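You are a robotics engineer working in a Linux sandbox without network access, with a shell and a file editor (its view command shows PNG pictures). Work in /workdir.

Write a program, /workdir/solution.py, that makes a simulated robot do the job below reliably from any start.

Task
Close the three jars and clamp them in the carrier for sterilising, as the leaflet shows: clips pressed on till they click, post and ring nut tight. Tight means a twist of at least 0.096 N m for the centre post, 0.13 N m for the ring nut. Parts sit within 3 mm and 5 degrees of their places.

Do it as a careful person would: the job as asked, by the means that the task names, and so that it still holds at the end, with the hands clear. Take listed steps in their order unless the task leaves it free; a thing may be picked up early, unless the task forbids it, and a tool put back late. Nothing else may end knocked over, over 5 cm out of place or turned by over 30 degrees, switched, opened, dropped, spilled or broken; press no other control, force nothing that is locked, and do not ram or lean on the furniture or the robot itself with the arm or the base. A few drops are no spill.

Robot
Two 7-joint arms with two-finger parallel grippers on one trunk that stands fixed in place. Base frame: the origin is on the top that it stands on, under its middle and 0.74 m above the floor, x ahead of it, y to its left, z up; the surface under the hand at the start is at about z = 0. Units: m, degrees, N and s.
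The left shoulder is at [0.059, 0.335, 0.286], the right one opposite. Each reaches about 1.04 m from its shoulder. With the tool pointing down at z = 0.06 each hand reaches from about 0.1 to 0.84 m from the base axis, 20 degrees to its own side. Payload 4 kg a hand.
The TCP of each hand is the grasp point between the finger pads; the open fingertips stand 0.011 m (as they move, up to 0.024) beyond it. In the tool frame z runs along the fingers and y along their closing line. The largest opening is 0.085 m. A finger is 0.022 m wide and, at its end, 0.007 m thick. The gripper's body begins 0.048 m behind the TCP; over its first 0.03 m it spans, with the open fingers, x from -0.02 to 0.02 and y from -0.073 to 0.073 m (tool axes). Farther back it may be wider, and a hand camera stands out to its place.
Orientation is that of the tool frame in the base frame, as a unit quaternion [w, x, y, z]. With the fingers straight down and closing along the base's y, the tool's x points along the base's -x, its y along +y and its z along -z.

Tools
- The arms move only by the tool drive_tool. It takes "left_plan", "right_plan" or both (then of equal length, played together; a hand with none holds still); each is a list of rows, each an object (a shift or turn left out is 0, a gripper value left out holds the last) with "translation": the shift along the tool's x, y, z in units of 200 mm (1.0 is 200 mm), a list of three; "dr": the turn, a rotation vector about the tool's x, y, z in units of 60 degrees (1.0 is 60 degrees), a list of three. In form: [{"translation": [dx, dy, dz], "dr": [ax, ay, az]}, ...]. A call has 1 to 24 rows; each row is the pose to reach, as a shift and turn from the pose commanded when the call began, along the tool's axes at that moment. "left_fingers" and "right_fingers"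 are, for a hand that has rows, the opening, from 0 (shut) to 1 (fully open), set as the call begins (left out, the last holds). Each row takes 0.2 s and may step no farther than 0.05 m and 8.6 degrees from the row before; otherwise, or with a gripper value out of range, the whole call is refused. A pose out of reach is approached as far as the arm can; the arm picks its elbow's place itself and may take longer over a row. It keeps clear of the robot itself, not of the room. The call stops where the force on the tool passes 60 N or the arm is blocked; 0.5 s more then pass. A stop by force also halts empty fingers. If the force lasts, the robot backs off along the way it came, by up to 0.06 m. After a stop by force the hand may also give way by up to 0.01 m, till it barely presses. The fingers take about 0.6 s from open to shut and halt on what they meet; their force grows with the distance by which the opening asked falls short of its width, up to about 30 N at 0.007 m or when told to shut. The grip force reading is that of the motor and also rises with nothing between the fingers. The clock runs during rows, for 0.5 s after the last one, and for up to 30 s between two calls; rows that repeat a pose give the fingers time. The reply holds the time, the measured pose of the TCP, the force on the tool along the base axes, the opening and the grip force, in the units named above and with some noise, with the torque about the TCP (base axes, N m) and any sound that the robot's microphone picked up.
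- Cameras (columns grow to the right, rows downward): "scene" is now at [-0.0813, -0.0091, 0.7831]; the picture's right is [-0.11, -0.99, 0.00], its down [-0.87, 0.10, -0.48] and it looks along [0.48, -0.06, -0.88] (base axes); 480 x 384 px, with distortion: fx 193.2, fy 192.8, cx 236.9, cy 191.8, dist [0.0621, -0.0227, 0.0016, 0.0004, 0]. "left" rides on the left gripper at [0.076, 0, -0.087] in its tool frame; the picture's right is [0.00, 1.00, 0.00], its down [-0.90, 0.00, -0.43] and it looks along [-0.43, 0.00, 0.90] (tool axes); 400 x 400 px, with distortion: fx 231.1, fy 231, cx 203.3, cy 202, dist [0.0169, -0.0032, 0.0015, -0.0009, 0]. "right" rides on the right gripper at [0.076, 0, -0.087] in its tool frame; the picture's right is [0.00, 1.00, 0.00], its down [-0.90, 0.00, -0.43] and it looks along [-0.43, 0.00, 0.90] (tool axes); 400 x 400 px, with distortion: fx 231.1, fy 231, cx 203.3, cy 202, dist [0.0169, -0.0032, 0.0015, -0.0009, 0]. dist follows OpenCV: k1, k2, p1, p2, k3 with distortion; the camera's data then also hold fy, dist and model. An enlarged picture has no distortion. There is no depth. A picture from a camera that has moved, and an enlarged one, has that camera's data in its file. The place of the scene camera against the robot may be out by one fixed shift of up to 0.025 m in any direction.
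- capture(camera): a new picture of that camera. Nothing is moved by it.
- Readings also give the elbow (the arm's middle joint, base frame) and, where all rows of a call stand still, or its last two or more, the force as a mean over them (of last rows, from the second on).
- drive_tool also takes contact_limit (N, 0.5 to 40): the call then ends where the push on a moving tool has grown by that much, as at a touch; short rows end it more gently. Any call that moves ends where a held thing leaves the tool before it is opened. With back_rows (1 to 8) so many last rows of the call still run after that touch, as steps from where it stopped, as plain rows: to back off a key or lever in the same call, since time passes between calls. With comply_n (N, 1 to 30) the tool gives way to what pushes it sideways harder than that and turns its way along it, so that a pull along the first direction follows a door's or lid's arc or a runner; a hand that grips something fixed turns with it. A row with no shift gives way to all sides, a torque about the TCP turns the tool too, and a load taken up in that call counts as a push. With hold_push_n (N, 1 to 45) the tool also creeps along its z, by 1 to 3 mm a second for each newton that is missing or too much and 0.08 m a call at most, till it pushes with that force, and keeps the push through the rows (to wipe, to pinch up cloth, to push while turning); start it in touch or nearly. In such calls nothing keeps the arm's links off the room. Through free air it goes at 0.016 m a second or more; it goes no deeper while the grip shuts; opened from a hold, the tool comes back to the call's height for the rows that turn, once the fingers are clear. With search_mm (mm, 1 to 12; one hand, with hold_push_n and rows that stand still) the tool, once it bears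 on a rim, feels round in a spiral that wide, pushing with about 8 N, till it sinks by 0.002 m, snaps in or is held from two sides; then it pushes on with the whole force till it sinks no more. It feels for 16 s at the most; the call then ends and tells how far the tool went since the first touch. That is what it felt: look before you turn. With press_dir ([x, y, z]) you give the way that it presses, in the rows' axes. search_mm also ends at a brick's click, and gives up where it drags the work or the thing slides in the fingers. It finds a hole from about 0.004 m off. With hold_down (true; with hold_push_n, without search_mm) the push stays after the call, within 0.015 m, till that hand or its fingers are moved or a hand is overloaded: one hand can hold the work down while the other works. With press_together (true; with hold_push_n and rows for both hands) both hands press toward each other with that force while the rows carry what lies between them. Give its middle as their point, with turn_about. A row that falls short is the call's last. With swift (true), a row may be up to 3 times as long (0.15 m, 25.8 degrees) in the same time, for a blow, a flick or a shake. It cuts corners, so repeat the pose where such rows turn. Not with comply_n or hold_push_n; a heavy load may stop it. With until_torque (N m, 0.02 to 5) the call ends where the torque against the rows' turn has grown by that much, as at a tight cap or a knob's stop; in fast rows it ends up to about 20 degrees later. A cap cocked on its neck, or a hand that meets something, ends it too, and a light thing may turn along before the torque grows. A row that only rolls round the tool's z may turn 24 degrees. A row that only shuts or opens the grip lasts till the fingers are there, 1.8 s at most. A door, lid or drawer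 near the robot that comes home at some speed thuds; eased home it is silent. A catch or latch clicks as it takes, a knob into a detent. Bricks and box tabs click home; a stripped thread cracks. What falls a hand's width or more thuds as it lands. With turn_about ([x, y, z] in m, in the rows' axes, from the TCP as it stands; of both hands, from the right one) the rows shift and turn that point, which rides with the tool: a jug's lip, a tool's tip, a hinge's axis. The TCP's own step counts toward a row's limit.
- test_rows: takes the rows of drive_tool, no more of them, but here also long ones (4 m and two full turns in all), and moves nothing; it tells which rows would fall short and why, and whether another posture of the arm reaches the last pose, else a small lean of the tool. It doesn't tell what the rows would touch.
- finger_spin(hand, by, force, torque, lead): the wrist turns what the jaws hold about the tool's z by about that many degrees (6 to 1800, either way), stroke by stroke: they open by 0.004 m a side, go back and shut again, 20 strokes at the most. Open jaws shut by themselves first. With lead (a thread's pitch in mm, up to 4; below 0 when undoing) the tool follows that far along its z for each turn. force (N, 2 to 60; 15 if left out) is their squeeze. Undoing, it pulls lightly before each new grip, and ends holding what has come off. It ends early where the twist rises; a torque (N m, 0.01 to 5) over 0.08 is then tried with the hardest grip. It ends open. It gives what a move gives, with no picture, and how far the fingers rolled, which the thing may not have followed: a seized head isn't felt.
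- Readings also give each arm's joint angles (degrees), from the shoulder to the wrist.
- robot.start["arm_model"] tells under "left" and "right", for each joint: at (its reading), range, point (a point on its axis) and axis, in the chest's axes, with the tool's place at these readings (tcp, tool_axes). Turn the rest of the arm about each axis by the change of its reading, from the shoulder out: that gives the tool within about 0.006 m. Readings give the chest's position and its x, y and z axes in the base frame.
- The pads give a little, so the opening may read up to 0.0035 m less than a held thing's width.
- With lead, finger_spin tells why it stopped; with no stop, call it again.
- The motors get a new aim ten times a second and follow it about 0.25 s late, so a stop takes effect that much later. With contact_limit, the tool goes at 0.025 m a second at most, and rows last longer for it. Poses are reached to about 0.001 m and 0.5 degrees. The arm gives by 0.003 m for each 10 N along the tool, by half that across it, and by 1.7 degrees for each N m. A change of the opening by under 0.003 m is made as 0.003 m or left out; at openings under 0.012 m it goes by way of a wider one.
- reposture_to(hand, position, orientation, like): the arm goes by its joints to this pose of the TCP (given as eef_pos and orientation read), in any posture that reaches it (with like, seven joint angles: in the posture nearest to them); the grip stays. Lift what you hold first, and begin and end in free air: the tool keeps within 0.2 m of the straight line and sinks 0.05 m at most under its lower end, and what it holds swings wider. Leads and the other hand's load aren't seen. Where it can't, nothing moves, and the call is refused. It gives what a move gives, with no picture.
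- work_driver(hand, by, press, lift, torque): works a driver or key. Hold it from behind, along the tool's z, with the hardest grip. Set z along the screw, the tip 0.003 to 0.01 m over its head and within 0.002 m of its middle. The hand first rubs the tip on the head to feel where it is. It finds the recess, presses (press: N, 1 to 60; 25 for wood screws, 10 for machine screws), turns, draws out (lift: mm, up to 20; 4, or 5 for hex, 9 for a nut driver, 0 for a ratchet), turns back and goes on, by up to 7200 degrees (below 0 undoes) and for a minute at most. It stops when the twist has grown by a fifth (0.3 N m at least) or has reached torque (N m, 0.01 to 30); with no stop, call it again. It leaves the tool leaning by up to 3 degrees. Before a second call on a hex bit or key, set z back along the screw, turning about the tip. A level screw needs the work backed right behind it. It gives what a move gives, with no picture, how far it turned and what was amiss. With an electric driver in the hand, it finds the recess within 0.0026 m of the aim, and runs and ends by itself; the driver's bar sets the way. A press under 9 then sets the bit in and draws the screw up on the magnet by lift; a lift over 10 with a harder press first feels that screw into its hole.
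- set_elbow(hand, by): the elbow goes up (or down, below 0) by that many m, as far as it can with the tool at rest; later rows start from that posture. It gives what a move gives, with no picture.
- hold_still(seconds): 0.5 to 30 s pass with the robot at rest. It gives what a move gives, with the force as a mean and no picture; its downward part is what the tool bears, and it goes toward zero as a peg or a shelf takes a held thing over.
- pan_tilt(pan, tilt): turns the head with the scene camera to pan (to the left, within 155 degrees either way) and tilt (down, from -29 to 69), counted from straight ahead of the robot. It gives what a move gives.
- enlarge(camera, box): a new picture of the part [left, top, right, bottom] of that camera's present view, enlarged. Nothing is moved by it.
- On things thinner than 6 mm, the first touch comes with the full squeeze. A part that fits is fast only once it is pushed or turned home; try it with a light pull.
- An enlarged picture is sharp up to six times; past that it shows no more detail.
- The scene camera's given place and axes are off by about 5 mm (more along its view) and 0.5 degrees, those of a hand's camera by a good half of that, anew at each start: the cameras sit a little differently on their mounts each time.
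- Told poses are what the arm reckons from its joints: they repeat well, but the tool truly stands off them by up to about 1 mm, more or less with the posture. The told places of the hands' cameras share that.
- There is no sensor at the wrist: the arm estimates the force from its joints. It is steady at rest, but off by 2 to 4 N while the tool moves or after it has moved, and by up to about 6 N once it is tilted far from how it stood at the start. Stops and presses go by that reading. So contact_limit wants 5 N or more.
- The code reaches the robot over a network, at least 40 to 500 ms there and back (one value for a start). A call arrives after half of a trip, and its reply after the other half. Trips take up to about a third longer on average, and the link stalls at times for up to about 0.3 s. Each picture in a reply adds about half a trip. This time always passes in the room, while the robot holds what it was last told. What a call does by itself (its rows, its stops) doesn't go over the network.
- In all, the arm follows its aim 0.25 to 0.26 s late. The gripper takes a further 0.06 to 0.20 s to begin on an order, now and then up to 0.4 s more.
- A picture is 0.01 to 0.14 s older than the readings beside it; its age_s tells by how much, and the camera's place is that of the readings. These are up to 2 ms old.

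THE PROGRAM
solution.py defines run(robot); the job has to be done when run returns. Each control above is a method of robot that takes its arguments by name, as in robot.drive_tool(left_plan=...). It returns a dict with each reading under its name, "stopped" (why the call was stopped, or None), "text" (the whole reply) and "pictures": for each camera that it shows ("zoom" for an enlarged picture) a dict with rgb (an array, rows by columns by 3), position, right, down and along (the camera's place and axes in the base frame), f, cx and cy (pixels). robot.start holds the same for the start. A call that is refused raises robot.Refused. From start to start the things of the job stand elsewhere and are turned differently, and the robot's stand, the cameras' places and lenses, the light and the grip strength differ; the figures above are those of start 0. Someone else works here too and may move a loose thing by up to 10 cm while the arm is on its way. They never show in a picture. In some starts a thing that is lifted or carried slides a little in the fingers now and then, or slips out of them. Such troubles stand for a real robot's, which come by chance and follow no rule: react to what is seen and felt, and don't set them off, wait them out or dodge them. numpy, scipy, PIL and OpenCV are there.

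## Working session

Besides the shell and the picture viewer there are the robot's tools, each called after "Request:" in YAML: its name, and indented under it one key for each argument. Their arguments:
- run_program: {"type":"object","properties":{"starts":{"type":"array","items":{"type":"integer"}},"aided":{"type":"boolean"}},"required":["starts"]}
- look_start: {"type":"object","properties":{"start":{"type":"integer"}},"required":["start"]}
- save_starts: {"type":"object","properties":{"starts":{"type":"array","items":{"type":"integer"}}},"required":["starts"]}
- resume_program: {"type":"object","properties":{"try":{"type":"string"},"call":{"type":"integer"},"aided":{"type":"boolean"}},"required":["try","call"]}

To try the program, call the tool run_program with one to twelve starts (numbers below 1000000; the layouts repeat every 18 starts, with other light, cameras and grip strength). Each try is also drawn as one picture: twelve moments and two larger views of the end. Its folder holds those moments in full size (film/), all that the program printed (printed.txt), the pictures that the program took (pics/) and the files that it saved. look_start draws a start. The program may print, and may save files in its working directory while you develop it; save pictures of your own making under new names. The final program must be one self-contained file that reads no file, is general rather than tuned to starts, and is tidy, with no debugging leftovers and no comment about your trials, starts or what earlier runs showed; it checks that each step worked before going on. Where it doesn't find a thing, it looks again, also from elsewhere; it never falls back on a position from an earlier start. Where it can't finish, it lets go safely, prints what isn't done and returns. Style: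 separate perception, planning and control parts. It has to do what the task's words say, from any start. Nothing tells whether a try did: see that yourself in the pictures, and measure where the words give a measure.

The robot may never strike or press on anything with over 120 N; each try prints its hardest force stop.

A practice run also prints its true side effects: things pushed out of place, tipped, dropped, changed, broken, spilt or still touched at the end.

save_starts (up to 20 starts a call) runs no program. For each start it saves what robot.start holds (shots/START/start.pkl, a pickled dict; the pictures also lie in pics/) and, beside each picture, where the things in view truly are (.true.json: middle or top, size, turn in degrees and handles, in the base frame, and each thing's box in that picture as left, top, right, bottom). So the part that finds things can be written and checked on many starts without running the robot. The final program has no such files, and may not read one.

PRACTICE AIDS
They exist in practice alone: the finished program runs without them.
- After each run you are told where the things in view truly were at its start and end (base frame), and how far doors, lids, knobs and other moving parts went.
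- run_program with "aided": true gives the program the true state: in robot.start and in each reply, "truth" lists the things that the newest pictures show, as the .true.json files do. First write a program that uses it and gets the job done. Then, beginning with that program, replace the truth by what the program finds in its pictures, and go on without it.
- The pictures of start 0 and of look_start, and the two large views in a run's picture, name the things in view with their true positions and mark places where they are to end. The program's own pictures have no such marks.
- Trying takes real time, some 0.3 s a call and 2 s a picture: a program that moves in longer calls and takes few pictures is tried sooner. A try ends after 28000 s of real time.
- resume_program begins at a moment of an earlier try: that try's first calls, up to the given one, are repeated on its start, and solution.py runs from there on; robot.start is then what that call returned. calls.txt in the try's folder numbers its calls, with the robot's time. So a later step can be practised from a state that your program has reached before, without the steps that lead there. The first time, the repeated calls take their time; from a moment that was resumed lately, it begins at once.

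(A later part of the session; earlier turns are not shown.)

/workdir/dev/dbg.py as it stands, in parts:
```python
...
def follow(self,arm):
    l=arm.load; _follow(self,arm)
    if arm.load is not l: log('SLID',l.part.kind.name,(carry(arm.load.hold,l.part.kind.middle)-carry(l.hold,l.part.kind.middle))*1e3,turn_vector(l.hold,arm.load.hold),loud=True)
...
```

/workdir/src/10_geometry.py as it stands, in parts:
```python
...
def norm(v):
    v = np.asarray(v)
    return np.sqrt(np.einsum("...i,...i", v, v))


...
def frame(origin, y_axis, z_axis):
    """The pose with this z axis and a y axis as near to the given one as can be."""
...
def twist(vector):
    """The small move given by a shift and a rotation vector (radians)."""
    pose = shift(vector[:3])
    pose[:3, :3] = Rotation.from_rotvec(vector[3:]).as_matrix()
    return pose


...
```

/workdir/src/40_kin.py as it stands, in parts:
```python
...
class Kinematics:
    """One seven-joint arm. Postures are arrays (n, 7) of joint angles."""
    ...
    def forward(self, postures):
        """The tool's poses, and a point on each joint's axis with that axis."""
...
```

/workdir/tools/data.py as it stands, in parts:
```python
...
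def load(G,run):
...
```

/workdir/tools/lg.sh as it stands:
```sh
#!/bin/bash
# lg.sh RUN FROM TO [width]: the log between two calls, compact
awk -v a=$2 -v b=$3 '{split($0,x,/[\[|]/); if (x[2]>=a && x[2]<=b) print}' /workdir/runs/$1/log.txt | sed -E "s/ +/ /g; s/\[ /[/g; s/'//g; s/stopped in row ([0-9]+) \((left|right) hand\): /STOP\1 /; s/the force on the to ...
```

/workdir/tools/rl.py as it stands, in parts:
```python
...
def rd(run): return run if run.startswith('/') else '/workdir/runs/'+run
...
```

Request:
run_program:
  starts: [4,9,11,14]
  aided: true

```text
start 4: the program ran to its end; ended at 198 s after 36 calls; force stops 0; side effects: none; picture: runs/022_start4/film.png
truly, at the start (base frame, m): little coulis jar middle [0.169, 0.14, 0.05], turned 122.0 degrees; rubber seal middle [0.219, 0.235, 0.019], turned -90.0 degrees; glass lid middle [0.23, -0.262, 0.018], turned 78.0 degrees; little coulis jar middle [0.343, 0.112, 0.05], turned 148.0 degrees; rubber seal middle [0.315, 0.235, 0.019], turned -90.0 degrees; glass lid middle [0.315, -0.24, 0.018], turned -90.0 degrees; little coulis jar middle [0.445, 0.116, 0.05], turned -44.0 degrees; rubber seal middle [0.411, 0.235, 0.019], turned -90.0 degrees; glass lid middle [0.411, -0.24, 0.018], turned -90.0 degrees; three-armed holder middle [0.228, -0.13, 0.018], turned 90.0 degrees; spring clip middle [0.244, -0.412, 0.016], turned 31.0 degrees; spring clip middle [0.315, -0.345, 0.03], turned -90.0 degrees; spring clip middle [0.449, -0.358, 0.017], turned -88.0 degrees; centre post middle [0.205, 0.015, 0.072], turned -90.0 degrees; ring nut middle [0.155, -0.036, 0.015], turned -90.0 degrees; jar carrier leaflet middle [0.591, -0.214, 0.133], turned -90.0 degrees
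truly, at the end (base frame, m): little coulis jar middle [0.169, 0.14, 0.05], turned 122.0 degrees; rubber seal middle [0.219, 0.235, 0.019], turned -90.0 degrees; little coulis jar middle [0.343, 0.112, 0.05], turned 148.0 degrees; rubber seal middle [0.315, 0.235, 0.019], turned -90.0 degrees; glass lid middle [0.315, -0.24, 0.018], turned -90.0 degrees; little coulis jar middle [0.445, 0.116, 0.05], turned -44.0 degrees; rubber seal middle [0.411, 0.235, 0.019], turned -90.0 degrees; glass lid middle [0.411, -0.24, 0.018], turned -90.0 degrees; three-armed holder middle [0.228, -0.13, 0.018], turned 90.0 degrees; spring clip middle [0.315, -0.345, 0.03], turned -90.0 degrees; spring clip middle [0.449, -0.358, 0.017], turned -88.0 degrees; centre post middle [0.355, -0.055, 0.087], turned -100.0 degrees; ring nut middle [0.155, -0.036, 0.015], turned -90.0 degrees; carrier base middle [0.355, -0.055, 0.025], turned -90.0 degrees; jar carrier work board middle [0.315, -0.055, 0.012], turned -90.0 degrees; jar carrier leaflet middle [0.591, -0.214, 0.133], turned -90.0 degrees
[27|148s] tighten 1390 720 681! 2! True
[28|148s] post 0.15 {'holder': (90.0, 228, -130, 18), 'post': (-94.0, 355, -55, 87), 'nut': (-90.0, 155, -36, 15), 'base': (-90.0, 355, -55, 25)}
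[30|160s] ladder 0.15 (2.0, True) {'holder': (90.0, 228, -130, 18), 'post': (-97.0, 355, -55, 87), 'nut': (-90.0, 155, -36, 15), 'base': (-90.0, 355, -55, 25)}
[32|172s] ladder 0.2 (2.0, True) {'holder': (90.0, 228, -130, 18), 'post': (-100.0, 355, -55, 87), 'nut': (-90.0, 155, -36, 15), 'base': (-90.0, 355, -55, 25)}
[34|183s] ladder 0.25 (1.0, True) {'holder': (90.0, 228, -130, 18), 'post': (-100.0, 355, -55, 87), 'nut': (-90.0, 155, -36, 15), 'base': (-90.0, 355, -55, 25)}
[36|198s] ladder 0.3 (40.0, False) {'holder': (90.0, 228, -130, 18), 'post': (-100.0, 355, -55, 87), 'nut': (-90.0, 155, -36, 15), 'base': (-90.0, 355, -55, 25)}
[36|198s] 2367, in make
    self.fitter.fit(move, seat)
    ~~~~~~~~~~~~~~~^^^^^^^^^^^^
  File "solution.py", line 2258, in fit
    ways.get(part.kind, self.slip_on)(arm, goal)
    ~~~~~~~~~~~~~~~~~~~~~~~~~~~~~~~~~^^^^^^^^^^^
  File "solution.py", line 2563, in screw_post
    raise Enough()
<run_path>.Enough

[36|198s] END real 5 min

start 9: the program ran to its end; ended at 473 s after 197 calls; force stops 0; side effects: jar carrier nut is still touched; picture: runs/022_start9/film.png
truly, at the start (base frame, m): little coulis jar middle [0.221, 0.101, 0.05], turned -81.0 degrees; rubber seal middle [0.269, 0.235, 0.019], turned -90.0 degrees; glass lid middle [0.253, -0.253, 0.018], turned -123.0 degrees; little coulis jar middle [0.361, 0.15, 0.05], turned 84.0 degrees; rubber seal middle [0.365, 0.235, 0.019], turned -90.0 degrees; glass lid middle [0.365, -0.24, 0.018], turned -90.0 degrees; little coulis jar middle [0.495, 0.093, 0.05], turned -5.0 degrees; rubber seal middle [0.461, 0.235, 0.019], turned -90.0 degrees; glass lid middle [0.452, -0.212, 0.018], turned 6.0 degrees; three-armed holder middle [0.278, -0.13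, 0.018], turned 90.0 degrees; spring clip middle [0.3, -0.397, 0.017], turned -34.0 degrees; spring clip middle [0.225, -0.386, 0.017], turned 147.0 degrees; spring clip middle [0.383, -0.33, 0.017], turned 171.0 degrees; centre post middle [0.255, 0.015, 0.072], turned -90.0 degrees; ring nut middle [0.223, -0.031, 0.014], turned 102.0 degrees; jar carrier leaflet middle [0.639, -0.215, 0.133], turned -89.0 degrees
truly, at the end (base frame, m): little coulis jar middle [0.221, 0.101, 0.05], turned -81.0 degrees; rubber seal middle [0.269, 0.235, 0.019], turned -90.0 degrees; glass lid middle [0.253, -0.253, 0.018], turned -123.0 degrees; little coulis jar middle [0.361, 0.15, 0.05], turned 84.0 degrees; rubber seal middle [0.365, 0.235, 0.019], turned -90.0 degrees; glass lid middle [0.365, -0.24, 0.018], turned -90.0 degrees; little coulis jar middle [0.495, 0.093, 0.05], turned -5.0 degrees; rubber seal middle [0.461, 0.235, 0.019], turned -90.0 degrees; glass lid middle [0.452, -0.212, 0.018], turned 6.0 degrees; three-armed holder middle [0.412, -0.044, 0.131], turned 149.0 degrees; spring clip middle [0.3, -0.397, 0.017], turned -34.0 degrees; spring clip middle [0.225, -0.386, 0.017], turned 147.0 degrees; spring clip middle [0.383, -0.33, 0.017], turned 171.0 degrees; centre post middle [0.405, -0.055, 0.087], turned -41.0 degrees; ring nut middle [0.223, -0.031, 0.038], turned 102.0 degrees; jar carrier work board middle [0.365, -0.055, 0.012], turned -90.0 degrees
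[29|178s] tighten 1669 720 720 2! 1! True
[30|178s] post 0.25 {'holder': (90.0, 278, -130, 18), 'post': (-41.0, 405, -55, 87), 'nut': (102.0, 223, -31, 14), 'base': (-90.0, 405, -55, 25)}
Setback: there is no free way with the nut.
Setback: there is no free way with the nut.
Setback: there is no free way with the nut.
Setback: there is no free way with the nut.
Setback: there is no free way with the nut.
[197|473s] ^^^^
  File "solution.py", line 2373, in make
    self.handler.clear_hand(move.arm)
    ~~~~~~~~~~~~~~~~~~~~~~~^^^^^^^^^^
  File "solution.py", line 2517, in clear
    if D.setbacks>globals().get('LIMIT',9): raise Enough()
                                            ^^^^^^^^^^^^^^
<run_path>.Enough

[197|473s] END real 12 min

start 11: the program ran to its end; ended at 676 s after 387 calls; force stops 0; side effects: none; picture: runs/022_start11/film.png
truly, at the start (base frame, m): little coulis jar middle [0.269, 0.1, 0.05], turned 22.0 degrees; rubber seal middle [0.269, 0.235, 0.019], turned -90.0 degrees; glass lid middle [0.269, -0.24, 0.018], turned -90.0 degrees; little coulis jar middle [0.365, 0.13, 0.05], turned -90.0 degrees; rubber seal middle [0.365, 0.235, 0.019], turned -90.0 degrees; little coulis jar middle [0.58, 0.1, 0.03], turned 83.0 degrees; rubber seal middle [0.461, 0.235, 0.019], turned -90.0 degrees; glass lid middle [0.449, -0.214, 0.018], turned 87.0 degrees; three-armed holder middle [0.278, -0.13, 0.018], turned 90.0 degrees; spring clip middle [0.23, -0.323, 0.017], turned -58.0 degrees; spring clip middle [0.336, -0.363, 0.017], turned -25.0 degrees; spring clip middle [0.461, -0.391, 0.017], turned -143.0 degrees; centre post middle [0.255, 0.015, 0.072], turned -90.0 degrees; ring nut middle [0.25, -0.045, 0.037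], turned -90.0 degrees; jar carrier leaflet middle [0.63, -0.22, 0.133], turned -90.0 degrees; little blue t-shirt middle [0.486, 0.433, 0.035], its own corners (two of the hem, then the upper outer ends) [[0.411, 0.435, 0.002], [0.477, 0.44, 0.001], [0.539, 0.342, 0.001], [0.428, 0.515, 0.001]], the middle of its top edge [0.575, 0.41, 0.002], 21% lying open
truly, at the end (base frame, m): little coulis jar middle [0.269, 0.1, 0.05], turned 22.0 degrees; rubber seal middle [0.27, 0.235, 0.019], turned -90.0 degrees; glass lid middle [0.269, -0.24, 0.018], turned -90.0 degrees; little coulis jar middle [0.365, 0.13, 0.05], turned -90.0 degrees; rubber seal middle [0.366, 0.235, 0.019], turned -90.0 degrees; glass lid middle [0.365, -0.24, 0.018], turned -90.0 degrees; little coulis jar middle [0.58, 0.1, 0.03], turned 83.0 degrees; rubber seal middle [0.462, 0.235, 0.019], turned -90.0 degrees; glass lid middle [0.449, -0.214, 0.018], turned 87.0 degrees; three-armed holder middle [0.416, -0.046, 0.131], turned 134.0 degrees; spring clip middle [0.23, -0.323, 0.017], turned -58.0 degrees; spring clip middle [0.336, -0.363, 0.017], turned -25.0 degrees; spring clip middle [0.461, -0.391, 0.017], turned -143.0 degrees; centre post middle [0.406, -0.054, 0.087], turned -105.0 degrees; ring nut middle [0.406, -0.054, 0.166], turned -88.0 degrees; carrier base middle [0.406, -0.054, 0.025], turned -105.0 degrees
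[29|171s] tighten 1608 720 684! 1! True
[30|171s] post 0.2 {'holder': (90.0, 278, -130, 18), 'post': (-90.0, 405, -55, 87), 'nut': (-90.0, 250, -45, 37), 'base': (-90.0, 405, -55, 25)}
[128|397s] fast 170 170 170 170 170 170 170 170 170 170 170 128 2000 {'holder': (150.0, 413, -44, 131), 'post': (-90.0, 406, -55, 87), 'nut': (117.0, 406, -55, 166), 'base': (-90.0, 406, -55, 25)}
[142|423s] at 2120 0.01+-0.00 {'holder': (150.0, 413, -44, 131), 'post': (-90.0, 406, -55, 87), 'nut': (-3.0, 406, -55, 166), 'base': (-90.0, 406, -55, 25)}
[382|671s] last 2210 0.47+-0.00 {'holder': (134.0, 416, -46, 131), 'post': (-105.0, 406, -54, 87), 'nut': (-88.0, 406, -54, 166), 'base': (-105.0, 406, -54, 25)}
[387|676s] END real 27 min

start 14: the program ran to its end; ended at 886 s after 373 calls; force stops 0; side effects: none; picture: runs/022_start14/film.png
truly, at the start (base frame, m): little coulis jar middle [0.233, 0.102, 0.05], turned 156.0 degrees; rubber seal middle [0.269, 0.235, 0.019], turned -90.0 degrees; glass lid middle [0.217, -0.303, 0.018], turned 168.0 degrees; little coulis jar middle [0.373, 0.101, 0.05], turned -104.0 degrees; rubber seal middle [0.365, 0.235, 0.019], turned -90.0 degrees; glass lid middle [0.365, -0.24, 0.018], turned -90.0 degrees; little coulis jar middle [0.489, 0.116, 0.05], turned 149.0 degrees; rubber seal middle [0.461, 0.235, 0.019], turned -90.0 degrees; glass lid middle [0.45, -0.261, 0.018], turned -2.0 degrees; three-armed holder middle [0.278, -0.13, 0.018], turned 90.0 degrees; spring clip middle [0.327, -0.396, 0.017], turned 81.0 degrees; spring clip middle [0.213, -0.402, 0.017], turned 121.0 degrees; spring clip middle [0.422, -0.41, 0.017], turned 157.0 degrees; centre post middle [0.255, 0.015, 0.072], turned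 -90.0 degrees; ring nut middle [0.351, -0.316, 0.02], turned 22.0 degrees; carrier base middle [0.405, -0.055, 0.025], turned -90.0 degrees
truly, at the end (base frame, m): little coulis jar middle [0.233, 0.102, 0.05], turned 156.0 degrees; rubber seal middle [0.269, 0.235, 0.019], turned -90.0 degrees; glass lid middle [0.217, -0.303, 0.018], turned 168.0 degrees; little coulis jar middle [0.373, 0.101, 0.05], turned -104.0 degrees; rubber seal middle [0.365, 0.235, 0.019], turned -90.0 degrees; glass lid middle [0.365, -0.24, 0.018], turned -90.0 degrees; little coulis jar middle [0.489, 0.116, 0.05], turned 149.0 degrees; rubber seal middle [0.461, 0.235, 0.019], turned -90.0 degrees; glass lid middle [0.45, -0.261, 0.018], turned -2.0 degrees; three-armed holder middle [0.408, -0.045, 0.131], turned 149.0 degrees; spring clip middle [0.327, -0.396, 0.017], turned 81.0 degrees; spring clip middle [0.213, -0.402, 0.017], turned 121.0 degrees; spring clip middle [0.422, -0.41, 0.017], turned 157.0 degrees; centre post middle [0.402, -0.056, 0.087], turned -54.0 degrees; ring nut middle [0.402, -0.056, 0.166], turned -33.0 degrees; carrier base middle [0.402, -0.056, 0.025], turned -90.0 degrees
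older': (90.0, 278, -130, 18), 'post': (-53.0, 401, -56, 87), 'nut': (22.0, 351, -316, 20), 'base': (-90.0, 401, -56, 25)}
[144|374s] SLID holder [-0.5 -0.   0.9] [0.9 2.8 0.1]
[210|504s] !! drive_tool stopped in row 5 (right hand): the arm was blocked (upper arm on something outside); the commanded p
[211|507s] !! drive_tool stopped in row 4 (right hand): the arm was blocked (upper arm on something outside); the commanded p
[290|747s] fast 170 170 170 170 170 170 170 170 170 170 169 130 2000 {'holder': (150.0, 408, -45, 131), 'post': (-53.0, 402, -57, 88), 'nut': (160.0, 402, -56, 167), 'base': (-90.0, 401, -58, 25)}
[297|763s] slow 0.25 48 False 0.04+-0.00 {'holder': (150.0, 409, -44, 131), 'post': (-53.0, 402, -56, 88), 'nut': (112.0, 403, -55, 167), 'base': (-90.0, 402, -57, 25)}
[304|778s] slow 0.25 48 False -0.10+-0.01 {'holder': (150.0, 409, -43, 131), 'post': (-54.0, 402, -55, 88), 'nut': (64.0, 403, -54, 167), 'base': (-90.0, 402, -56, 25)}
[312|800s] slow 0.25 48 False -0.02+-0.01 {'holder': (150.0, 408, -45, 131), 'post': (-54.0, 402, -56, 87), 'nut': (16.0, 402, -56, 166), 'base': (-90.0, 402, -56, 25)}
[319|814s] slow 0.25 42 True -0.21+-0.02 {'holder': (150.0, 408, -45, 131), 'post': (-53.0, 402, -56, 87), 'nut': (-25.0, 402, -56, 166), 'base': (-90.0, 402, -56, 25)}
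[326|823s] slow 0.25 1 True -0.20+-0.01 {'holder': (150.0, 408, -45, 131), 'post': (-53.0, 402, -56, 87), 'nut': (-26.0, 402, -56, 166), 'base': (-90.0, 402, -56, 25)}
[333|832s] slow 0.25 1 True -0.27+-0.00 {'holder': (150.0, 408, -45, 131), 'post': (-53.0, 402, -56, 87), 'nut': (-27.0, 402, -56, 166), 'base': (-90.0, 402, -56, 25)}
[340|842s] slow 0.25 1 True -0.20+-0.01 {'holder': (150.0, 408, -45, 131), 'post': (-54.0, 402, -56, 87), 'nut': (-28.0, 402, -56, 166), 'base': (-90.0, 402, -56, 25)}
[347|851s] slow 0.35 1 True -0.10+-0.01 {'holder': (150.0, 408, -45, 131), 'post': (-54.0, 402, -56, 87), 'nut': (-29.0, 402, -56, 166), 'base': (-90.0, 402, -56, 25)}
[354|860s] slow 0.35 1 True 0.05+-0.00 {'holder': (150.0, 408, -45, 131), 'post': (-54.0, 402, -56, 87), 'nut': (-30.0, 402, -56, 166), 'base': (-90.0, 402, -56, 25)}
[361|869s] slow 0.5 2 True 0.18+-0.01 {'holder': (150.0, 408, -45, 131), 'post': (-54.0, 402, -56, 87), 'nut': (-31.0, 402, -56, 166), 'base': (-90.0, 402, -56, 25)}
[368|879s] slow 0.5 3 True 0.30+-0.00 {'holder': (149.0, 408, -45, 131), 'post': (-54.0, 402, -56, 87), 'nut': (-33.0, 402, -56, 166), 'base': (-90.0, 402, -56, 25)}
[373|886s] END real 30 min
```

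```bash
cd /workdir; grep "\] at " runs/022_start11/log.txt | cut -c1-90; tools/lg.sh 022_start9 30 200 200 | grep -v "^\[[0-9|s]*\] \. \|view" | head -40
```

```text
[142|423s] at 2120 0.01+-0.00 {'holder': (150.0, 413, -44, 131), 'post': (-90.0, 406, -55,
[150|432s] at 2123 -0.01+-0.00 [150.0, -90.0, -6.0, -90.0]
[158|440s] at 2126 0.03+-0.00 [150.0, -90.0, -9.0, -90.0]
[166|448s] at 2129 -0.04+-0.01 [150.0, -90.0, -12.0, -90.0]
[174|456s] at 2132 0.05+-0.00 [150.0, -90.0, -15.0, -90.0]
[182|465s] at 2135 0.11+-0.00 [150.0, -90.0, -18.0, -90.0]
[190|473s] at 2138 -0.05+-0.00 [150.0, -90.0, -21.0, -90.0]
[198|481s] at 2141 -0.05+-0.01 [150.0, -90.0, -24.0, -90.0]
[206|489s] at 2144 -0.06+-0.01 [150.0, -90.0, -27.0, -90.0]
[214|498s] at 2147 0.08+-0.01 [150.0, -90.0, -30.0, -90.0]
[222|506s] at 2150 0.06+-0.01 [150.0, -90.0, -33.0, -90.0]
[230|514s] at 2153 0.10+-0.00 [150.0, -90.0, -36.0, -90.0]
[238|522s] at 2156 0.12+-0.01 [150.0, -90.0, -39.0, -90.0]
[246|530s] at 2159 -0.05+-0.01 [150.0, -90.0, -42.0, -90.0]
[254|539s] at 2162 0.10+-0.01 [150.0, -91.0, -45.0, -90.0]
[262|547s] at 2165 0.12+-0.01 [150.0, -91.0, -48.0, -90.0]
[270|555s] at 2168 0.19+-0.02 [150.0, -91.0, -51.0, -90.0]
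[278|563s] at 2171 0.14+-0.03 [149.0, -91.0, -53.0, -90.0]
[286|572s] at 2174 0.23+-0.04 [149.0, -91.0, -56.0, -90.0]
[294|580s] at 2177 0.25+-0.05 [149.0, -91.0, -59.0, -90.0]
[302|588s] at 2180 0.40+-0.06 [149.0, -91.0, -62.0, -90.0]
[310|596s] at 2183 0.50+-0.07 [149.0, -91.0, -64.0, -91.0]
[318|604s] at 2186 0.61+-0.03 [148.0, -91.0, -66.0, -91.0]
[326|613s] at 2189 0.60+-0.00 [147.0, -93.0, -69.0, -92.0]
[334|621s] at 2192 0.47+-0.00 [145.0, -95.0, -72.0, -95.0]
[342|629s] at 2195 0.51+-0.01 [143.0, -96.0, -74.0, -96.0]
[350|637s] at 2198 0.57+-0.01 [142.0, -97.0, -76.0, -97.0]
[358|646s] at 2201 0.56+-0.02 [140.0, -99.0, -79.0, -99.0]
[366|654s] at 2204 0.59+-0.01 [138.0, -101.0, -82.0, -101.0]
[374|662s] at 2207 0.56+-0.01 [136.0, -103.0, -85.0, -103.0]
[382|671s] at 2210 0.47+-0.00 [134.0, -105.0, -88.0, -105.0]
[30|178s] post 0.25 {holder: (90.0, 278, -130, 18), post: (-41.0, 405, -55, 87), nut: (102.0, 223, -31, 14), base: (-90.0, 405, -55, 25)}
[34|184s] fit post 0.62/206 c1.06 (404.4,-53.6,22.4|y44.9 t1.2) d [1.1 0.4 -7.2] 1.2 TRUE(405,-55,87|y-41 t0 z25-150)
[35|186s] DONE post (404.7,-55.5,23.8|y44.9 t0.0) TRUE(405,-55,87|y-41 t0 z25-150)
[35|186s] next_move left holder (265.6,-130.1,10.0|y-0.2 t0.0) w28/0 pitch 0->0 SEAT (404.7,-55.5,122.3|y59.7 t0.0) cost 55 cpu 0.5
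[39|192s] fit holder 0.73/348 c0.93 (264.1,-129.1,9.7|y0.5 t0.0) d [-1.4 1. -0.3] 0.7 TRUE(278,-130,18|y90 t0 z10-26)
[45|203s] fit holder 0.73/225 c0.73 (263.9,-128.3,9.5|y0.6 t0.0) d [-0.2 0.8 -0.2] 0.1 TRUE(278,-129,19|y90 t0 z10-27)
[45|203s] fit held_holder 0.74/225 c0.72 (264.1,-128.5,9.0|y0.7 t0.2) d [0.2 -0.2 -0.5] 0.2 TRUE(278,-129,19|y90 t0 z10-27)
[45|203s] measure_hold hold (-0.1,0.1,30.0|y135.1 t179.7) seen (-0.4,0.1,30.5|y135.0 t179.6) cpu 0.2
[48|207s] fit held_holder 0.76/225 c0.78 (264.5,-129.0,33.8|y0.7 t0.2) d [0. 0. 0.] 0.0 TRUE(278,-130,44|y90 t0 z35-52)
[48|207s] fit held_holder 0.79/222 c0.83 (264.8,-129.3,33.3|y0.6 t0.8) d [0.3 -0.2 -0.5] 1.0 TRUE(278,-130,44|y90 t0 z35-52)
[48|207s] pick cpu 0.7
[51|212s] fit held_holder 0.78/225 c0.75 (403.9,-54.6,165.5|y59.8 t0.3) d [0. -0. 0.] 0.1 TRUE(411,-43,175|y149 t0 z167-183)
[51|212s] fit held_holder 0.79/224 c0.74 (404.2,-54.6,165.0|y59.9 t0.5) d [0.3 0.1 -0.5] 0.3 TRUE(411,-43,175|y149 t0 z167-183)
[52|212s] fit post 0.77/84 c0.59 (405.2,-54.9,23.8|y44.9 t0.0) d [0.6 0.6 -0. ] 0.0 TRUE(405,-55,87|y-41 t0 z25-150)
[55|216s] fit held_holder 0.77/225 c0.76 (405.2,-53.8,153.5|y59.8 t0.3) d [0. -0. 0.] 0.1 TRUE(413,-43,163|y149 t0 z155-172)
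[55|216s] fit held_holder 0.78/225 c0.75 (405.5,-53.7,153.1|y59.8 t0.6) d [0.3 0.1 -0.5] 0.4 TRUE(413,-43,163|y149 t0 z155-172)
[56|218s] line_up (405.2,-54.9,122.3|y59.7 t0.0) cpu 0.5
[57|222s] lower -0.9 mm above cpu 0.0
[59|225s] check_seat
[61|226s] fit holder 0.72/297 c1.04 (405.2,-55.2,120.6|y59.8 t0.8) d [-0.1 -0.4 -1.7] 0.8 TRUE(412,-44,131|y149 t0 z123-139)
[62|228s] DONE holder (405.2,-54.9,122.3|y59.7 t0.0) TRUE(412,-44,131|y149 t0 z123-139)
[62|228s] next_move left nut (195.7,-36.8,14.0|y102.4 t90.0) w28/0 pitch 18->53 DOWN (250.2,-15.6,15.2|y180.0 t22.0) cost 652 cpu 2.0
[67|240s] fit nut 0.81/212 c0.95 (196.2,-36.9,13.1|y102.7 t90.0) d [0.5 0.1 -0.9] 0.4 TRUE(223,-31,14|y102 t91 z-1-28)
[73|251s] fit nut 0.78/212 c0.97 (197.0,-37.1,12.2|y103.1 t90.0) d [0.8 -0.1 -1. ] 0.3 TRUE(223,-31,14|y103 t91 z-1-28)
[73|251s] fit held_nut 0.77/213 c0.97 (196.2,-37.4,11.7|y102.9 t90.8) d [-0.8 -0.3 -0.8] 0.8 TRUE(223,-31,14|y103 t91 z-1-28)
[73|251s] measure_hold hold (-7.2,0.0,23.8|y-93.1 t105.0) seen (-7.9,0.0,24.5|y-92.9 t104.2) cpu 0.2
[76|254s] fit held_nut 0.84/213 c1.08 (195.9,-37.3,36.7|y102.9 t90.8) d [-0. -0. 0.] 0.0 TRUE(222,-31,39|y103 t91 z25-53)
[76|254s] fit held_nut 0.85/213 c1.08 (195.8,-37.3,36.8|y102.8 t91.4) d [-0.2 -0.1 -0.1] 0.6 TRUE(222,-31,39|y103 t91 z25-53)
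[76|254s] pick cpu 0.6
[76|254s] CLEAR HAND <run_path>.Setback: there is no free way with the nut
[79|260s] fit held_nut 0.84/213 c1.09 (196.3,-37.2,66.8|y102.9 t90.8) d [-0. -0. 0.] 0.0 TRUE(223,-31,69|y103 t91 z55-83)
[79|260s] fit held_nut 0.85/213 c1.10 (196.2,-37.2,66.9|y102.8 t91.4) d [-0.2 -0.1 -0.1] 0.6 TRUE(223,-31,69|y103 t91 z55-83)
[82|263s] fit held_nut 0.83/213 c1.06 (196.1,-37.5,31.8|y102.9 t90.8) d [-0. -0. 0.] 0.0 TRUE(223,-31,34|y103 t91 z19-48)
[82|263s] fit held_nut 0.84/213 c1.06 (195.9,-37.6,31.8|y102.8 t91.4) d [-0.3 -0.1 -0.2] 0.6 TRUE(223,-31,34|y103 t91 z19-48)
[83|266s] lower 0.1 mm above cpu 0.0
[94|285s] identify nut 0.83 c0.97 (196.0,-37.3,12.3|y102.9 t90.6) mid [221.9 -31.4 12. ] TRUE(223,-31,14|y103 t91 z-1-28) [88, 91, 94]
[94|285s] next_move left nut (195.9,-37.3,13.9|y102.9 t90.0) w28/0 pitch 18->53 DOWN (250.2,-15.6,15.2|y180.0 t22.0) cost 919 cpu 1.9
[98|296s] fit nut 0.81/212 c0.94 (196.5,-37.6,13.0|y103.0 t90.0) d [0.6 -0.3 -0.9] 0.1 TRUE(223,-31,14|y103 t91 z-1-28)
[103|306s] fit nut 0.76/212 c0.93 (196.8,-37.2,12.3|y102.6 t90.0) d [0.3 0.2 -0.8] 0.4 TRUE(223,-31,14|y102 t91 z-1-28)
[103|306s] fit held_nut 0.76/213 c0.93 (195.9,-37.5,11.8|y102.4 t91.1) d [-0.9 -0.4 -0.9] 1.1 TRUE(223,-31,14|y102 t91 z-1-28)
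```

```bash
cd /workdir; tools/lg.sh 022_start14 4 145 190 | grep -v "view" | awk 'NR<75' 
```

```text
[4|9s] . drive r 24 [529.3 -312.1 434.5] F [0.2, -1.1, 0.7] Mz -0.06 o 0.0853 g 0.0 
[5|10s] . drive r 1 [534.7 -315.4 439.9] F [0.1, 0.8, -0.2] Mz -0.07 o 0.0853 g 0.0 
[6|12s] . drive l 1 {fingers: 0.353} [450.2 93.7 275.9] F [-0.1, 0.0, 0.0] Mz 0.0 o 0.0295 g 0.0 
[7|14s] . drive l 7 [254.9 15. 162.4] F [-0.1, 2.0, 2.9] Mz 0.22 o 0.0295 g 0.1 
[9|16s] fit post 0.71/208 c1.22 (255.8,14.6,9.9|y1.1 t0.0) d [0.8 -0.3 -0.1] 0.0 TRUE(255,15,72|y-90 t0 z10-135)
[10|20s] . drive l 7 {cl: 8} [255.6 14.8 103.6] F [-0.3, 0.7, 2.0] Mz 0.35 o 0.0295 g 0.0 
[12|23s] . drive l 1 {fingers: 0.035} [255.7 14.8 103.9] F [-0.2, 0.7, 1.9] Mz 0.32 o 0.0173 g 37.1 
[14|24s] fit post 0.64/175 c1.08 (256.4,14.5,9.9|y1.1 t0.0) d [0.6 -0.2 -0.1] 0.0 TRUE(255,15,72|y-90 t0 z10-135)
[14|24s] fit held_post 0.76/162 c1.14 (256.7,14.1,6.0|y1.1 t2.2) d [2.6 -0.6 -3.9] 2.2 TRUE(255,15,72|y-90 t0 z10-135)
[14|24s] measure_hold hold (-0.8,-0.2,94.0|y164.9 t180.0) seen (-1.1,-0.4,97.9|y164.9 t177.8) cpu 0.2
[15|27s] . drive l 4 [255.8 15.1 128.8] F [-0.1, 0.6, -2.6] Mz 0.13 o 0.0173 g 36.7 
[17|28s] fit held_post 0.57/168 c0.33 (256.9,14.5,31.7|y1.1 t2.2) d [0. 0. 0.] 0.1 TRUE(254,16,83|y-89 t1 z20-145)
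[17|28s] fit held_post 0.55/183 c0.50 (253.2,15.4,25.0|y1.2 t8.0) d [2.5 -0.5 -7.2] 5.9 TRUE(254,16,83|y-89 t1 z20-145)
[17|28s] pick cpu 0.7
[18|32s] . drive l 10 [403.9 -55.6 149.1] F [0.2, 0.1, -1.2] Mz 0.09 o 0.0173 g 36.8 
[20|34s] fit held_post 0.48/168 c0.29 (404.7,-54.7,50.7|y44.5 t2.1) d [0. -0. 0.] 0.0 TRUE(402,-56,102|y-46 t1 z39-164)
[20|34s] fit held_post 0.50/163 c0.50 (400.9,-56.3,46.5|y44.7 t8.1) d [2.1 1.1 -4.8] 6.0 TRUE(402,-56,102|y-46 t1 z39-164)
[21|34s] fit carrier 0.55/610 c0.79 (404.7,-55.0,10.6|y60.0 t0.0) d [0.2 0.3 0.6] 0.3 TRUE(405,-55,25|y-90 t0 z10-39)
[22|37s] . drive l 3 [405.9 -54.2 139.3] F [1.3, 2.3, 2.7] Mz 0.18 o 0.0173 g 36.9 
[24|38s] fit held_post 0.45/168 c0.28 (407.2,-53.9,41.4|y44.6 t2.1) d [0. 0. 0.] 0.1 TRUE(405,-55,92|y-45 t0 z30-155)
[24|38s] fit held_post 0.47/175 c0.30 (408.6,-53.0,39.5|y44.6 t1.7) d [1.1 0.7 -1.9] 0.4 TRUE(405,-55,92|y-45 t0 z30-155)
[25|40s] . drive l 2 [405.8 -54.2 139.3] F [2.5, 3.7, 5.9] Mz 0.17 o 0.0173 g 36.6 
[25|40s] line_up (404.7,-55.0,24.9|y44.5 t0.0) cpu 0.8
[26|42s] . drive l 9 {cl: 6.0} [405.8 -54.2 139.3] F [-0.7, 1.5, 1.2] Mz 0.15 o 0.0173 g 36.9 [STOP3 touch]
[26|42s] lower 20.4 mm above cpu 0.0
[27|43s] . drive l 2 [405.9 -54.3 139.3] F [0.2, 3.0, 2.2] Mz 0.17 o 0.0173 g 37.3 
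[28|45s] . drive l 9 {cl: 6.0} [405.9 -54.2 139.3] F [-0.7, 1.3, -1.5] Mz 0.18 o 0.0173 g 36.3 [STOP3 touch]
[28|45s] lower 20.4 mm above cpu 0.0
[29|46s] . drive l 2 [405.9 -54.4 139.3] F [3.3, 5.3, 1.6] Mz 0.18 o 0.0173 g 37.0 
[30|48s] . drive l 9 {cl: 6.0} [405.9 -54.3 139.3] F [0.1, 1.2, -1.8] Mz 0.15 o 0.0173 g 37.1 [STOP3 touch]
[30|48s] lower 20.4 mm above cpu 0.0
[31|49s] . drive l 2 [405.8 -54.3 139.3] F [1.7, 1.6, 2.5] Mz 0.16 o 0.0173 g 36.8 
[32|50s] . drive l 9 {cl: 6.0} [405.7 -54.3 139.3] F [3.0, 0.8, -0.9] Mz 0.17 o 0.0173 g 37.1 [STOP3 touch]
[32|50s] lower 20.4 mm above cpu 0.0
[33|52s] . drive l 2 [405.7 -54.4 139.3] F [5.1, 3.5, 2.3] Mz 0.17 o 0.0173 g 37.3 
[34|53s] . drive l 9 {cl: 6.0} [405.7 -54.3 139.3] F [1.3, 1.1, -0.9] Mz 0.11 o 0.0173 g 36.5 [STOP3 touch]
[34|53s] lower 20.4 mm above cpu 0.0
[35|54s] . drive l 2 [405.6 -54.3 139.3] F [3.3, 0.9, 1.5] Mz 0.12 o 0.0173 g 36.3 
[36|56s] . drive l 9 {cl: 6.0} [405.6 -54.3 139.3] F [2.6, 0.4, -1.3] Mz 0.11 o 0.0173 g 36.8 [STOP3 touch]
[36|56s] lower 20.4 mm above cpu 0.0
[37|57s] . drive l 2 [405.6 -54.4 139.3] F [4.5, 2.9, 2.0] Mz 0.1 o 0.0173 g 36.8 
[38|59s] . drive l 9 {cl: 6.0} [405.6 -54.4 139.3] F [1.3, 0.5, -1.2] Mz 0.13 o 0.0173 g 37.1 [STOP3 touch]
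[38|59s] lower 20.4 mm above cpu 0.0
[39|60s] . drive l 2 [405.6 -54.4 139.3] F [0.3, 1.5, 3.6] Mz 0.14 o 0.0173 g 36.8 
[40|62s] . drive l 9 {cl: 6.0} [405.6 -54.4 139.3] F [0.6, 0.1, -0.5] Mz 0.15 o 0.0173 g 37.2 [STOP3 touch]
[40|62s] lower 20.4 mm above cpu 0.0
[41|63s] . drive l 2 [405.6 -54.3 139.3] F [4.3, 2.1, 2.2] Mz 0.17 o 0.0173 g 37.4 
[42|65s] . drive l 10 {cl: 6.0} [405.6 -54.4 139.3] F [1.1, 0.2, -1.0] Mz 0.15 o 0.0173 g 36.8 [STOP3 touch]
[42|65s] lower 20.4 mm above cpu 0.0
[43|66s] . drive l 2 [405.5 -54.3 139.3] F [3.8, -1.6, 1.4] Mz 0.14 o 0.0173 g 36.7 
[44|67s] . drive l 9 {cl: 6.0} [405.4 -54.2 139.3] F [3.0, -1.8, -2.1] Mz 0.15 o 0.0173 g 36.9 [STOP3 touch]
[44|67s] lower 20.4 mm above cpu 0.0
[45|69s] . drive l 2 [405.4 -54.3 139.2] F [4.6, 2.3, 1.7] Mz 0.13 o 0.0173 g 36.6 
[46|70s] . drive l 9 {cl: 6.0} [405.4 -54.3 139.3] F [0.8, 0.1, -1.7] Mz 0.15 o 0.0173 g 36.3 [STOP3 touch]
[46|70s] lower 20.4 mm above cpu 0.0
[47|72s] . drive l 2 [405.6 -54.4 139.2] F [4.9, -0.7, 0.4] Mz 0.1 o 0.0173 g 36.4 
[48|73s] . drive l 9 {cl: 6.0} [405.7 -54.4 139.2] F [0.8, 0.2, -1.2] Mz 0.11 o 0.0173 g 36.7 [STOP2 touch]
[48|73s] lower 20.3 mm above cpu 0.0
[49|74s] . drive l 2 [405.8 -54.6 139.1] F [-0.2, 4.7, 3.0] Mz 0.07 o 0.0173 g 37.3 
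[50|76s] . drive l 9 {cl: 6.0} [405.8 -54.6 139.1] F [0.3, 3.0, -0.6] Mz 0.09 o 0.0173 g 36.8 [STOP3 touch]
[50|76s] lower 20.2 mm above cpu 0.0
[50|76s] CLEAR HAND <run_path>.Setback: the post does not go down
[51|78s] . drive l 3 {cl: 20} [405.6 -56.6 169.2] F [-0.1, 0.5, -3.1] Mz -0.13 o 0.0173 g 36.9 
[53|80s] fit held_post 0.42/168 c0.27 (406.2,-55.8,70.8|y44.7 t2.2) d [-0.1 0.1 -0. ] 0.1 TRUE(404,-57,122|y-45 t1 z60-184)
[53|80s] fit held_post 0.59/179 c0.50 (405.2,-55.5,68.3|y44.7 t4.6) d [1.5 0.9 -2.6] 2.5 TRUE(404,-57,122|y-45 t1 z60-184)
[54|83s] . drive l 9 [255.2 13.6 123.6] F [0.8, 1.4, -1.2] Mz -0.01 o 0.0173 g 36.9 
[56|85s] fit held_post 0.43/168 c0.33 (256.2,12.8,25.5|y0.8 t2.2) d [0.1 0.1 0. ] 0.1 TRUE(254,14,75|y-89 t0 z13-138)
[56|85s] fit held_post 0.50/174 c0.55 (252.1,14.5,19.4|y0.9 t8.3) d [2.3 -0.5 -6.8] 6.2 TRUE(254,14,75|y-89 t0 z13-138)
[57|87s] . drive l 10 {cl: 6.0} [255.8 13.6 120.4] F [0.1, 1.2, 2.5] Mz 0.12 o 0.0173 g 37.2 [STOP3 touch]
[57|87s] lower 16.5 mm above cpu 0.0
[58|88s] . drive l 1 {fingers: 0.447} [255.8 13.6 120.4] F [-0.1, 1.2, 2.5] Mz 0.12 o 0.0374 g 0.1 
[59|90s] . drive l 3 [255.2 13.2 166.1] F [-0.3, 0.7, 0.1] Mz -0.03 o 0.0374 g 0.0 
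[61|92s] fit post 0.57/209 c0.44 (252.7,14.2,16.3|y0.9 t3.5) d [-0.1 0.4 -10.2] 3.5 TRUE(255,14,72|y-89 t0 z10-135)
[62|95s] . drive l 6 [331.1 -163.1 184.8] F [-0.1, 1.6, 0.5] Mz 0.18 o 0.0374 g 0.1 
```

```bash
cd /workdir; tools/lg.sh 022_start14 186 216 200 | grep -v " fit "; cat tools/rl.py | head -40; cat tools/mock.py | head -60
```

```text
[186|451s] view right cpu 0.5
[186|451s] identify nut 0.83 c0.99 (234.1,15.8,25.4|y26.0 t106.0) mid [245.6 -7.1 18.1] TRUE(247,-8,20|y27 t106 z-2-42) [180, 183, 186]
[186|451s] next_move right nut (234.1,15.8,27.2|y26.0 t106.0) w28/0 pitch 31->53 DOWN (419.7,-317.3,15.2|y-30.0 t22.0) cost 415 cpu 1.9
[187|456s] . drive r 1 {fingers: 0.468} [282.1 150.7 205.8] F [-0.6, -0.1, 0.2] Mz -0.06 o 0.0403 g 0.1 
[188|460s] . drive r 13 [249.9 -23. 122. ] F [-0.7, -0.4, 0.7] Mz 0.03 o 0.0403 g 0.0 
[191|466s] . drive r 9 {cl: 8} [242.5 -0.4 42. ] F [0.2, -1.1, 1.2] Mz -0.16 o 0.0403 g 0.1 
[193|469s] . drive r 2 [242. -2.1 41.8] F [0.5, -0.6, 1.4] Mz -0.1 o 0.0403 g 0.2 
[194|470s] . drive r 1 {fingers: 0.151} [241.2 -4. 44.3] F [-1.5, -6.8, 9.8] Mz -0.14 o 0.0277 g 37.4 
[196|472s] measure_hold hold (-8.3,0.3,27.2|y-90.1 t104.7) seen (-8.6,0.3,27.9|y-89.7 t104.9) cpu 0.2
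[197|474s] . drive r 4 [241.7 -1.3 66.4] F [-1.7, 0.3, -1.1] Mz -0.18 o 0.0277 g 36.8 
[199|476s] pick cpu 0.5
[200|482s] . drive r 19 [429.2 -302.4 58. ] F [0.8, -0.5, 1.2] Mz -0.11 o 0.0277 g 36.9 
[203|487s] . drive r 10 {cl: 6.0} [429.4 -302.6 36.3] F [0.9, 0.4, 2.0] Mz 0.06 o 0.0277 g 37.1 [STOP10 touch]
[203|487s] lower -1.8 mm above cpu 0.0
[204|488s] . drive r 1 {fingers: 0.562} [429.5 -302.6 36.3] F [1.0, 0.6, 2.9] Mz 0.05 o 0.0479 g 0.1 
[205|490s] . drive r 3 [447.1 -271.1 64. ] F [-0.9, -0.3, 2.1] Mz 0.0 o 0.0479 g 0.2 
[206|492s] . drive r 6 [450.7 -304.7 185.2] F [0.6, -1.6, 2.0] Mz -0.21 o 0.0479 g 0.1 
[208|494s] view right cpu 0.5
[209|501s] . drive r 24 [459.5 -211.3 214.6] F [-2.1, 0.6, 0.1] Mz -0.03 o 0.0479 g 0.2 
[210|504s] . drive r 24 [454.8 -187.7 215.6] F [-1.0, -1.1, 1.0] Mz -0.08 o 0.0479 g 0.1 [the right upper arm leant on something, up to 33 N, hardest press of base, trunk or arm so far: 33 N, stops so
[210|504s] !! drive_tool STOP5 the arm was blocked (upper arm on something outside); the commanded p
[210|504s] posture [-13.6, 15.8, -22.3, 113.3, -21.6, 42.4, 47.4]
[210|504s] view SETBACK the right arm was stopped: STOP5 the arm was blocked (upper arm on something outside)
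[211|507s] . drive r 12 [464.3 -180.7 252.1] F [-0.3, 0.0, 2.2] Mz -0.07 o 0.0479 g 0.0 [the right upper arm leant on something, up to 51 N, hardest press of base, trunk or arm so far: 50 N, stops so 
[211|507s] !! drive_tool STOP4 the arm was blocked (upper arm on something outside); the commanded p
[211|507s] posture [-10.1, 17.3, -22.2, 101.5, -13.9, 56.7, 45.9]
[211|507s] view SETBACK the right arm was stopped: STOP4 the arm was blocked (upper arm on something outside)
[212|509s] . drive r 8 [535.3 -316.5 440.4] F [1.6, -1.0, 2.2] Mz 0.06 o 0.0479 g 0.1 [hardest press of base, trunk or arm so far: 50 N, stops so far: 2]
[213|514s] . drive l 17 [416.1 -286.2 186.2] F [0.0, 0.7, 0.1] Mz 0.12 o 0.0396 g 0.1 [hardest press of base, trunk or arm so far: 50 N, stops so far: 2]
[215|516s] view left cpu 0.5
[216|520s] . drive l 12 [309.8 -207.1 225.7] F [0.2, 0.4, -0.6] Mz 0.01 o 0.0396 g 0.1 [hardest press of base, trunk or arm so far: 50 N, stops so far: 2]
"""Loads pictures, fits and states that a development run saved."""
import sys,pickle,glob,time,json; sys.path.insert(0,'/workdir/tools')
from data import source
G=source('89'); globals().update({k:v for k,v in G.items() if not k.startswith('__')})
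from PIL import Image
import viz
np.set_printoptions(precision=1,suppress=True,linewidth=200)
K={k.name:k for k in (BOARD,STICKS,CARRIER,POST,JAR,SEAL,LID,CLIP,HOLDER,NUT)}
def rd(run): return run if run.startswith('/') else '/workdir/runs/'+run
def pp(pose): return '(%.1f,%.1f,%.1f|y%.1f t%.1f)'%(*(pose[:3,3]*1e3),bearing(pose[:3,0]),angle_between(pose[:3,2],Z))
def pic(run,n,error=None):
    d=pickle.load(open(f'{rd(run)}/p/{n}.pkl','rb')); cam=Camera(d['data']); cam.mount=d['mount']; cam.error=d['error'] if error is None else error[d['side']]
    cam.cast=d.get('cast',cam.cast); hand=[]
    for half,pose in d['hand']:
        b=Box((0,1),(0,1),(0,1)); b.half,b.pose=half,pose; hand.append(b)
    p=Picture(d['data'],cam,d['tool'] if 'tool' in d else frame(d['data']['position'],d['data']['down'],d['data']['along'])@inverse(cam.mount),hand); p.n=n; p.truth=d['truth']; return p
def numbers(run): return sorted(int(f.split('/')[-1][:-4]) for f in glob.glob(rd(run)+'/p/[0-9]*.pkl'))
def errors(run):
    out={}
    for n in numbers(run)[:70]:
        d=pickle.load(open(f'{rd(run)}/p/{n}.pkl','rb')); out[d['side']]=d['error']
    return out
def parts_from(rows):
    out=[]
    for name,pose,*flags in rows:
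        p=Part(K[name],pose); p.held,p.lost,p.fitted=flags; out.append(p)
    return out
def states(run): return sorted(glob.glob(rd(run)+'/state*.pkl'),key=lambda f:int(f.split('state')[-1][:-4]))
def sheet(ims,out='/workdir/v/a.png',cols=4,size=400):
    ims=[(i if isinstance(i,Image.Image) else Image.open(i) if isinstance(i,str) else Image.fromarray((255*(i.rgb/255)**(1/1.3)).astype(np.uint8))).convert('RGB') for i in ims]
    ims=[i.resize((int(size*i.width/i.height),size),Image.LANCZOS) for i in ims]; w=max(i.width for i in ims)
    M=Image.new('RGB',(w*min(cols,len(ims)),size*((len(ims)+cols-1)//cols)))
    for k,i in enumerate(ims): M.paste(i,(k%cols*w,k//cols*size))
    M.save(out)
"""Kinematic stand-in for the robot: python3 tools/mock.py START"""
import pickle,sys,time,numpy as np
from scipy.spatial.transform import Rotation
class Mock:
    class Refused(Exception): pass
    def __init__(s,start,G,verbose=False):
        s.G=G; s.start=pickle.load(open(f'/workdir/shots/{start}/start.pkl','rb')); s.t=0; s.verbose=verbose; s.calls=0
        import json
        import truths; s.start['truth']=truths.things(start)
        s.k={h:G['Kinematics'](s.start['arm_model'][h],G['shift'](s.start['chest position'])) for h in('left','right')}
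        s.q={h:np.array(s.start[h+'_joint angles']) for h in s.k}; s.open={h:0.085 for h in s.k}
        s.aim={h:s.k[h].forward(s.q[h][None])[0][0] for h in s.k}
    def reply(s,dt):
        s.t+=dt; s.calls+=1; r={'stopped':None,'text':'','time_s':round(s.t,1),'pictures':{},'truth':s.start['truth']}
        for h in s.k:
            T=s.k[h].forward(s.q[h][None])[0][0]
            r.update({h+'_eef_pos':T[:3,3].round(4).tolist(),h+'_orientation':np.roll(Rotation.from_matrix(T[:3,:3]).as_quat(),1).round(3).tolist(),h+'_joint angles':s.q[h].round(1).tolist(),h+'_opening':s.open[h],h+'_wrist_force':[0,0,0],h+'_moment':[0,0,0],h+'_gripper_force':0})
        return r
    def drive_tool(s,**k):
        for h in s.k:
            if h+'_plan' in k:
                rows=k[h+'_plan']; assert 1<=len(rows)<=24; prev=s.aim[h]; A=prev
                for row in rows:
                    T=A@s.G['twist'](np.r_[np.array(row['translation'])*0.2,np.radians(np.array(row['dr'])*60)])
                    d,a=s.G['gap'](prev,T)
                    if d>0.05 or a>8.6: raise s.Refused(f'step {d} {a}')
                    for _ in range(4): s.q[h]=s.k[h].nudge(s.q[h][None],T)[0][0]
                    if s.k[h].slack(s.q[h])<0: print('MOCK joint limit',h,s.q[h].round())
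                    prev=T
                s.aim[h]=prev
                if h+'_fingers' in k: s.open[h]=k[h+'_fingers']*0.085
                if s.verbose: print('   drive',h,len(rows),s.q[h].round())
        return s.reply(0.8+0.2*len(rows))
    def reposture_to(s,hand,position,orientation,like):
        d=np.abs(s.q[hand]-like).max(); s.q[hand]=np.array(like); s.aim[hand]=s.k[hand].forward(s.q[hand][None])[0][0]
        if s.verbose: print('   swing',hand,s.q[hand].round())
        return s.reply(1+d/19)
    def enlarge(s,camera,box):
        d=dict(s.start['pictures'][camera])
        if camera!='scene':
            G=s.G; T0=s.k[camera].forward(np.array([s.start[camera+'_joint angles']]))[0][0]
            C=s.k[camera].forward(s.q[camera][None])[0][0]@np.linalg.inv(T0)@G['frame'](d['position'],d['down'],d['along'])
            d.update(position=C[:3,3],right=C[:3,0],down=C[:3,1],along=C[:3,2])
        s.t+=0.4; return {'pictures':{'zoom':d},'truth':s.start['truth']}
    def __getattr__(s,n): return lambda **k: s.reply(0.5)
if __name__=='__main__':
    G={}; exec(compile(open('/workdir/solution.py').read(),'solution.py','exec'),G)
    m=Mock(int(sys.argv[1]),G,len(sys.argv)>2); t=time.time(); G['run'](m); print('MOCK done: cpu %.1f sim %.0f calls %d'%(time.time()-t,m.t,m.calls))
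```

```bash
cd /workdir; cat > tools/elbow.py <<'E'
from rl import *
def moves(run):
    f=open(rd(run)+'/moves.pkl','rb'); out=[]
    while True:
        try: out.append(pickle.load(f))
        except EOFError: return out
def kin(run,side):
    s=pickle.load(open('/workdir/shots/%s/start.pkl'%run.split('start')[-1],'rb'))
    return Kinematics(s['arm_model'][side],frame(s['chest position'],*s['chest axes'][1:]))
def drives(run,least=1):
    ks={s:kin(run,s) for s in('left','right')}
    for n,name,k,b,a in moves(run):
        if name!='drive_tool' or a.get('stopped'): continue
        side='left' if 'left_plan' in k else 'right'; K_=ks[side]
        q0,q1=np.array(b[side+'_joint angles']),np.array(a[side+'_joint angles'])
        if np.abs(q1-q0).max()<least: continue
        A=K_.forward(q0[None])[0][0]
        path=np.array([A@twist(np.r_[np.array(r['translation'])*0.2,np.radians(np.array(r['dr'])*60)]) for r in k[side+'_plan']])
        yield n,side,K_,q0,q1,path
if __name__=='__main__':
    for run in sys.argv[1:]:
        for n,side,K_,q0,q1,path in drives(run,8):
            q=K_.follow(q0[None],path)[0][0,-1]; e=[K_.forward(x[None])[1][0,3] for x in(q0,q,q1)]
            if norm(e[1]-e[2])>0.012: print(run[4:],n,side[0],len(path),'q0',q0.round().astype(int),'real',q1.round().astype(int),'err',(q1-q).round().astype(int),'elbow err',((e[2]-e[1])*1e3).round())
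E
cd tools; OMP_NUM_THREADS=1 python3 elbow.py 022_start14 022_start9 022_start11 | cut -c1-220 | head -50; python3 - <<'E'
from elbow import *
print(sum(1 for r in('022_start14','022_start9','022_start11') for _ in drives(r,8)))
E
```

```text
start14 200 r 19 q0 [  8  41 -39 133 -57   6 -45] real [  48   66   39   85    0   78 -134] err [ 6  3 12  0 -9 -1  9] elbow err [-21.  38. -23.]
start14 209 r 24 q0 [  37   38   46   91  -15   79 -138] real [ -8  11 -16 119 -18  33  24] err [-21   1 -25   0   9  -3 -10] elbow err [  2. -27.  -1.]
139
```

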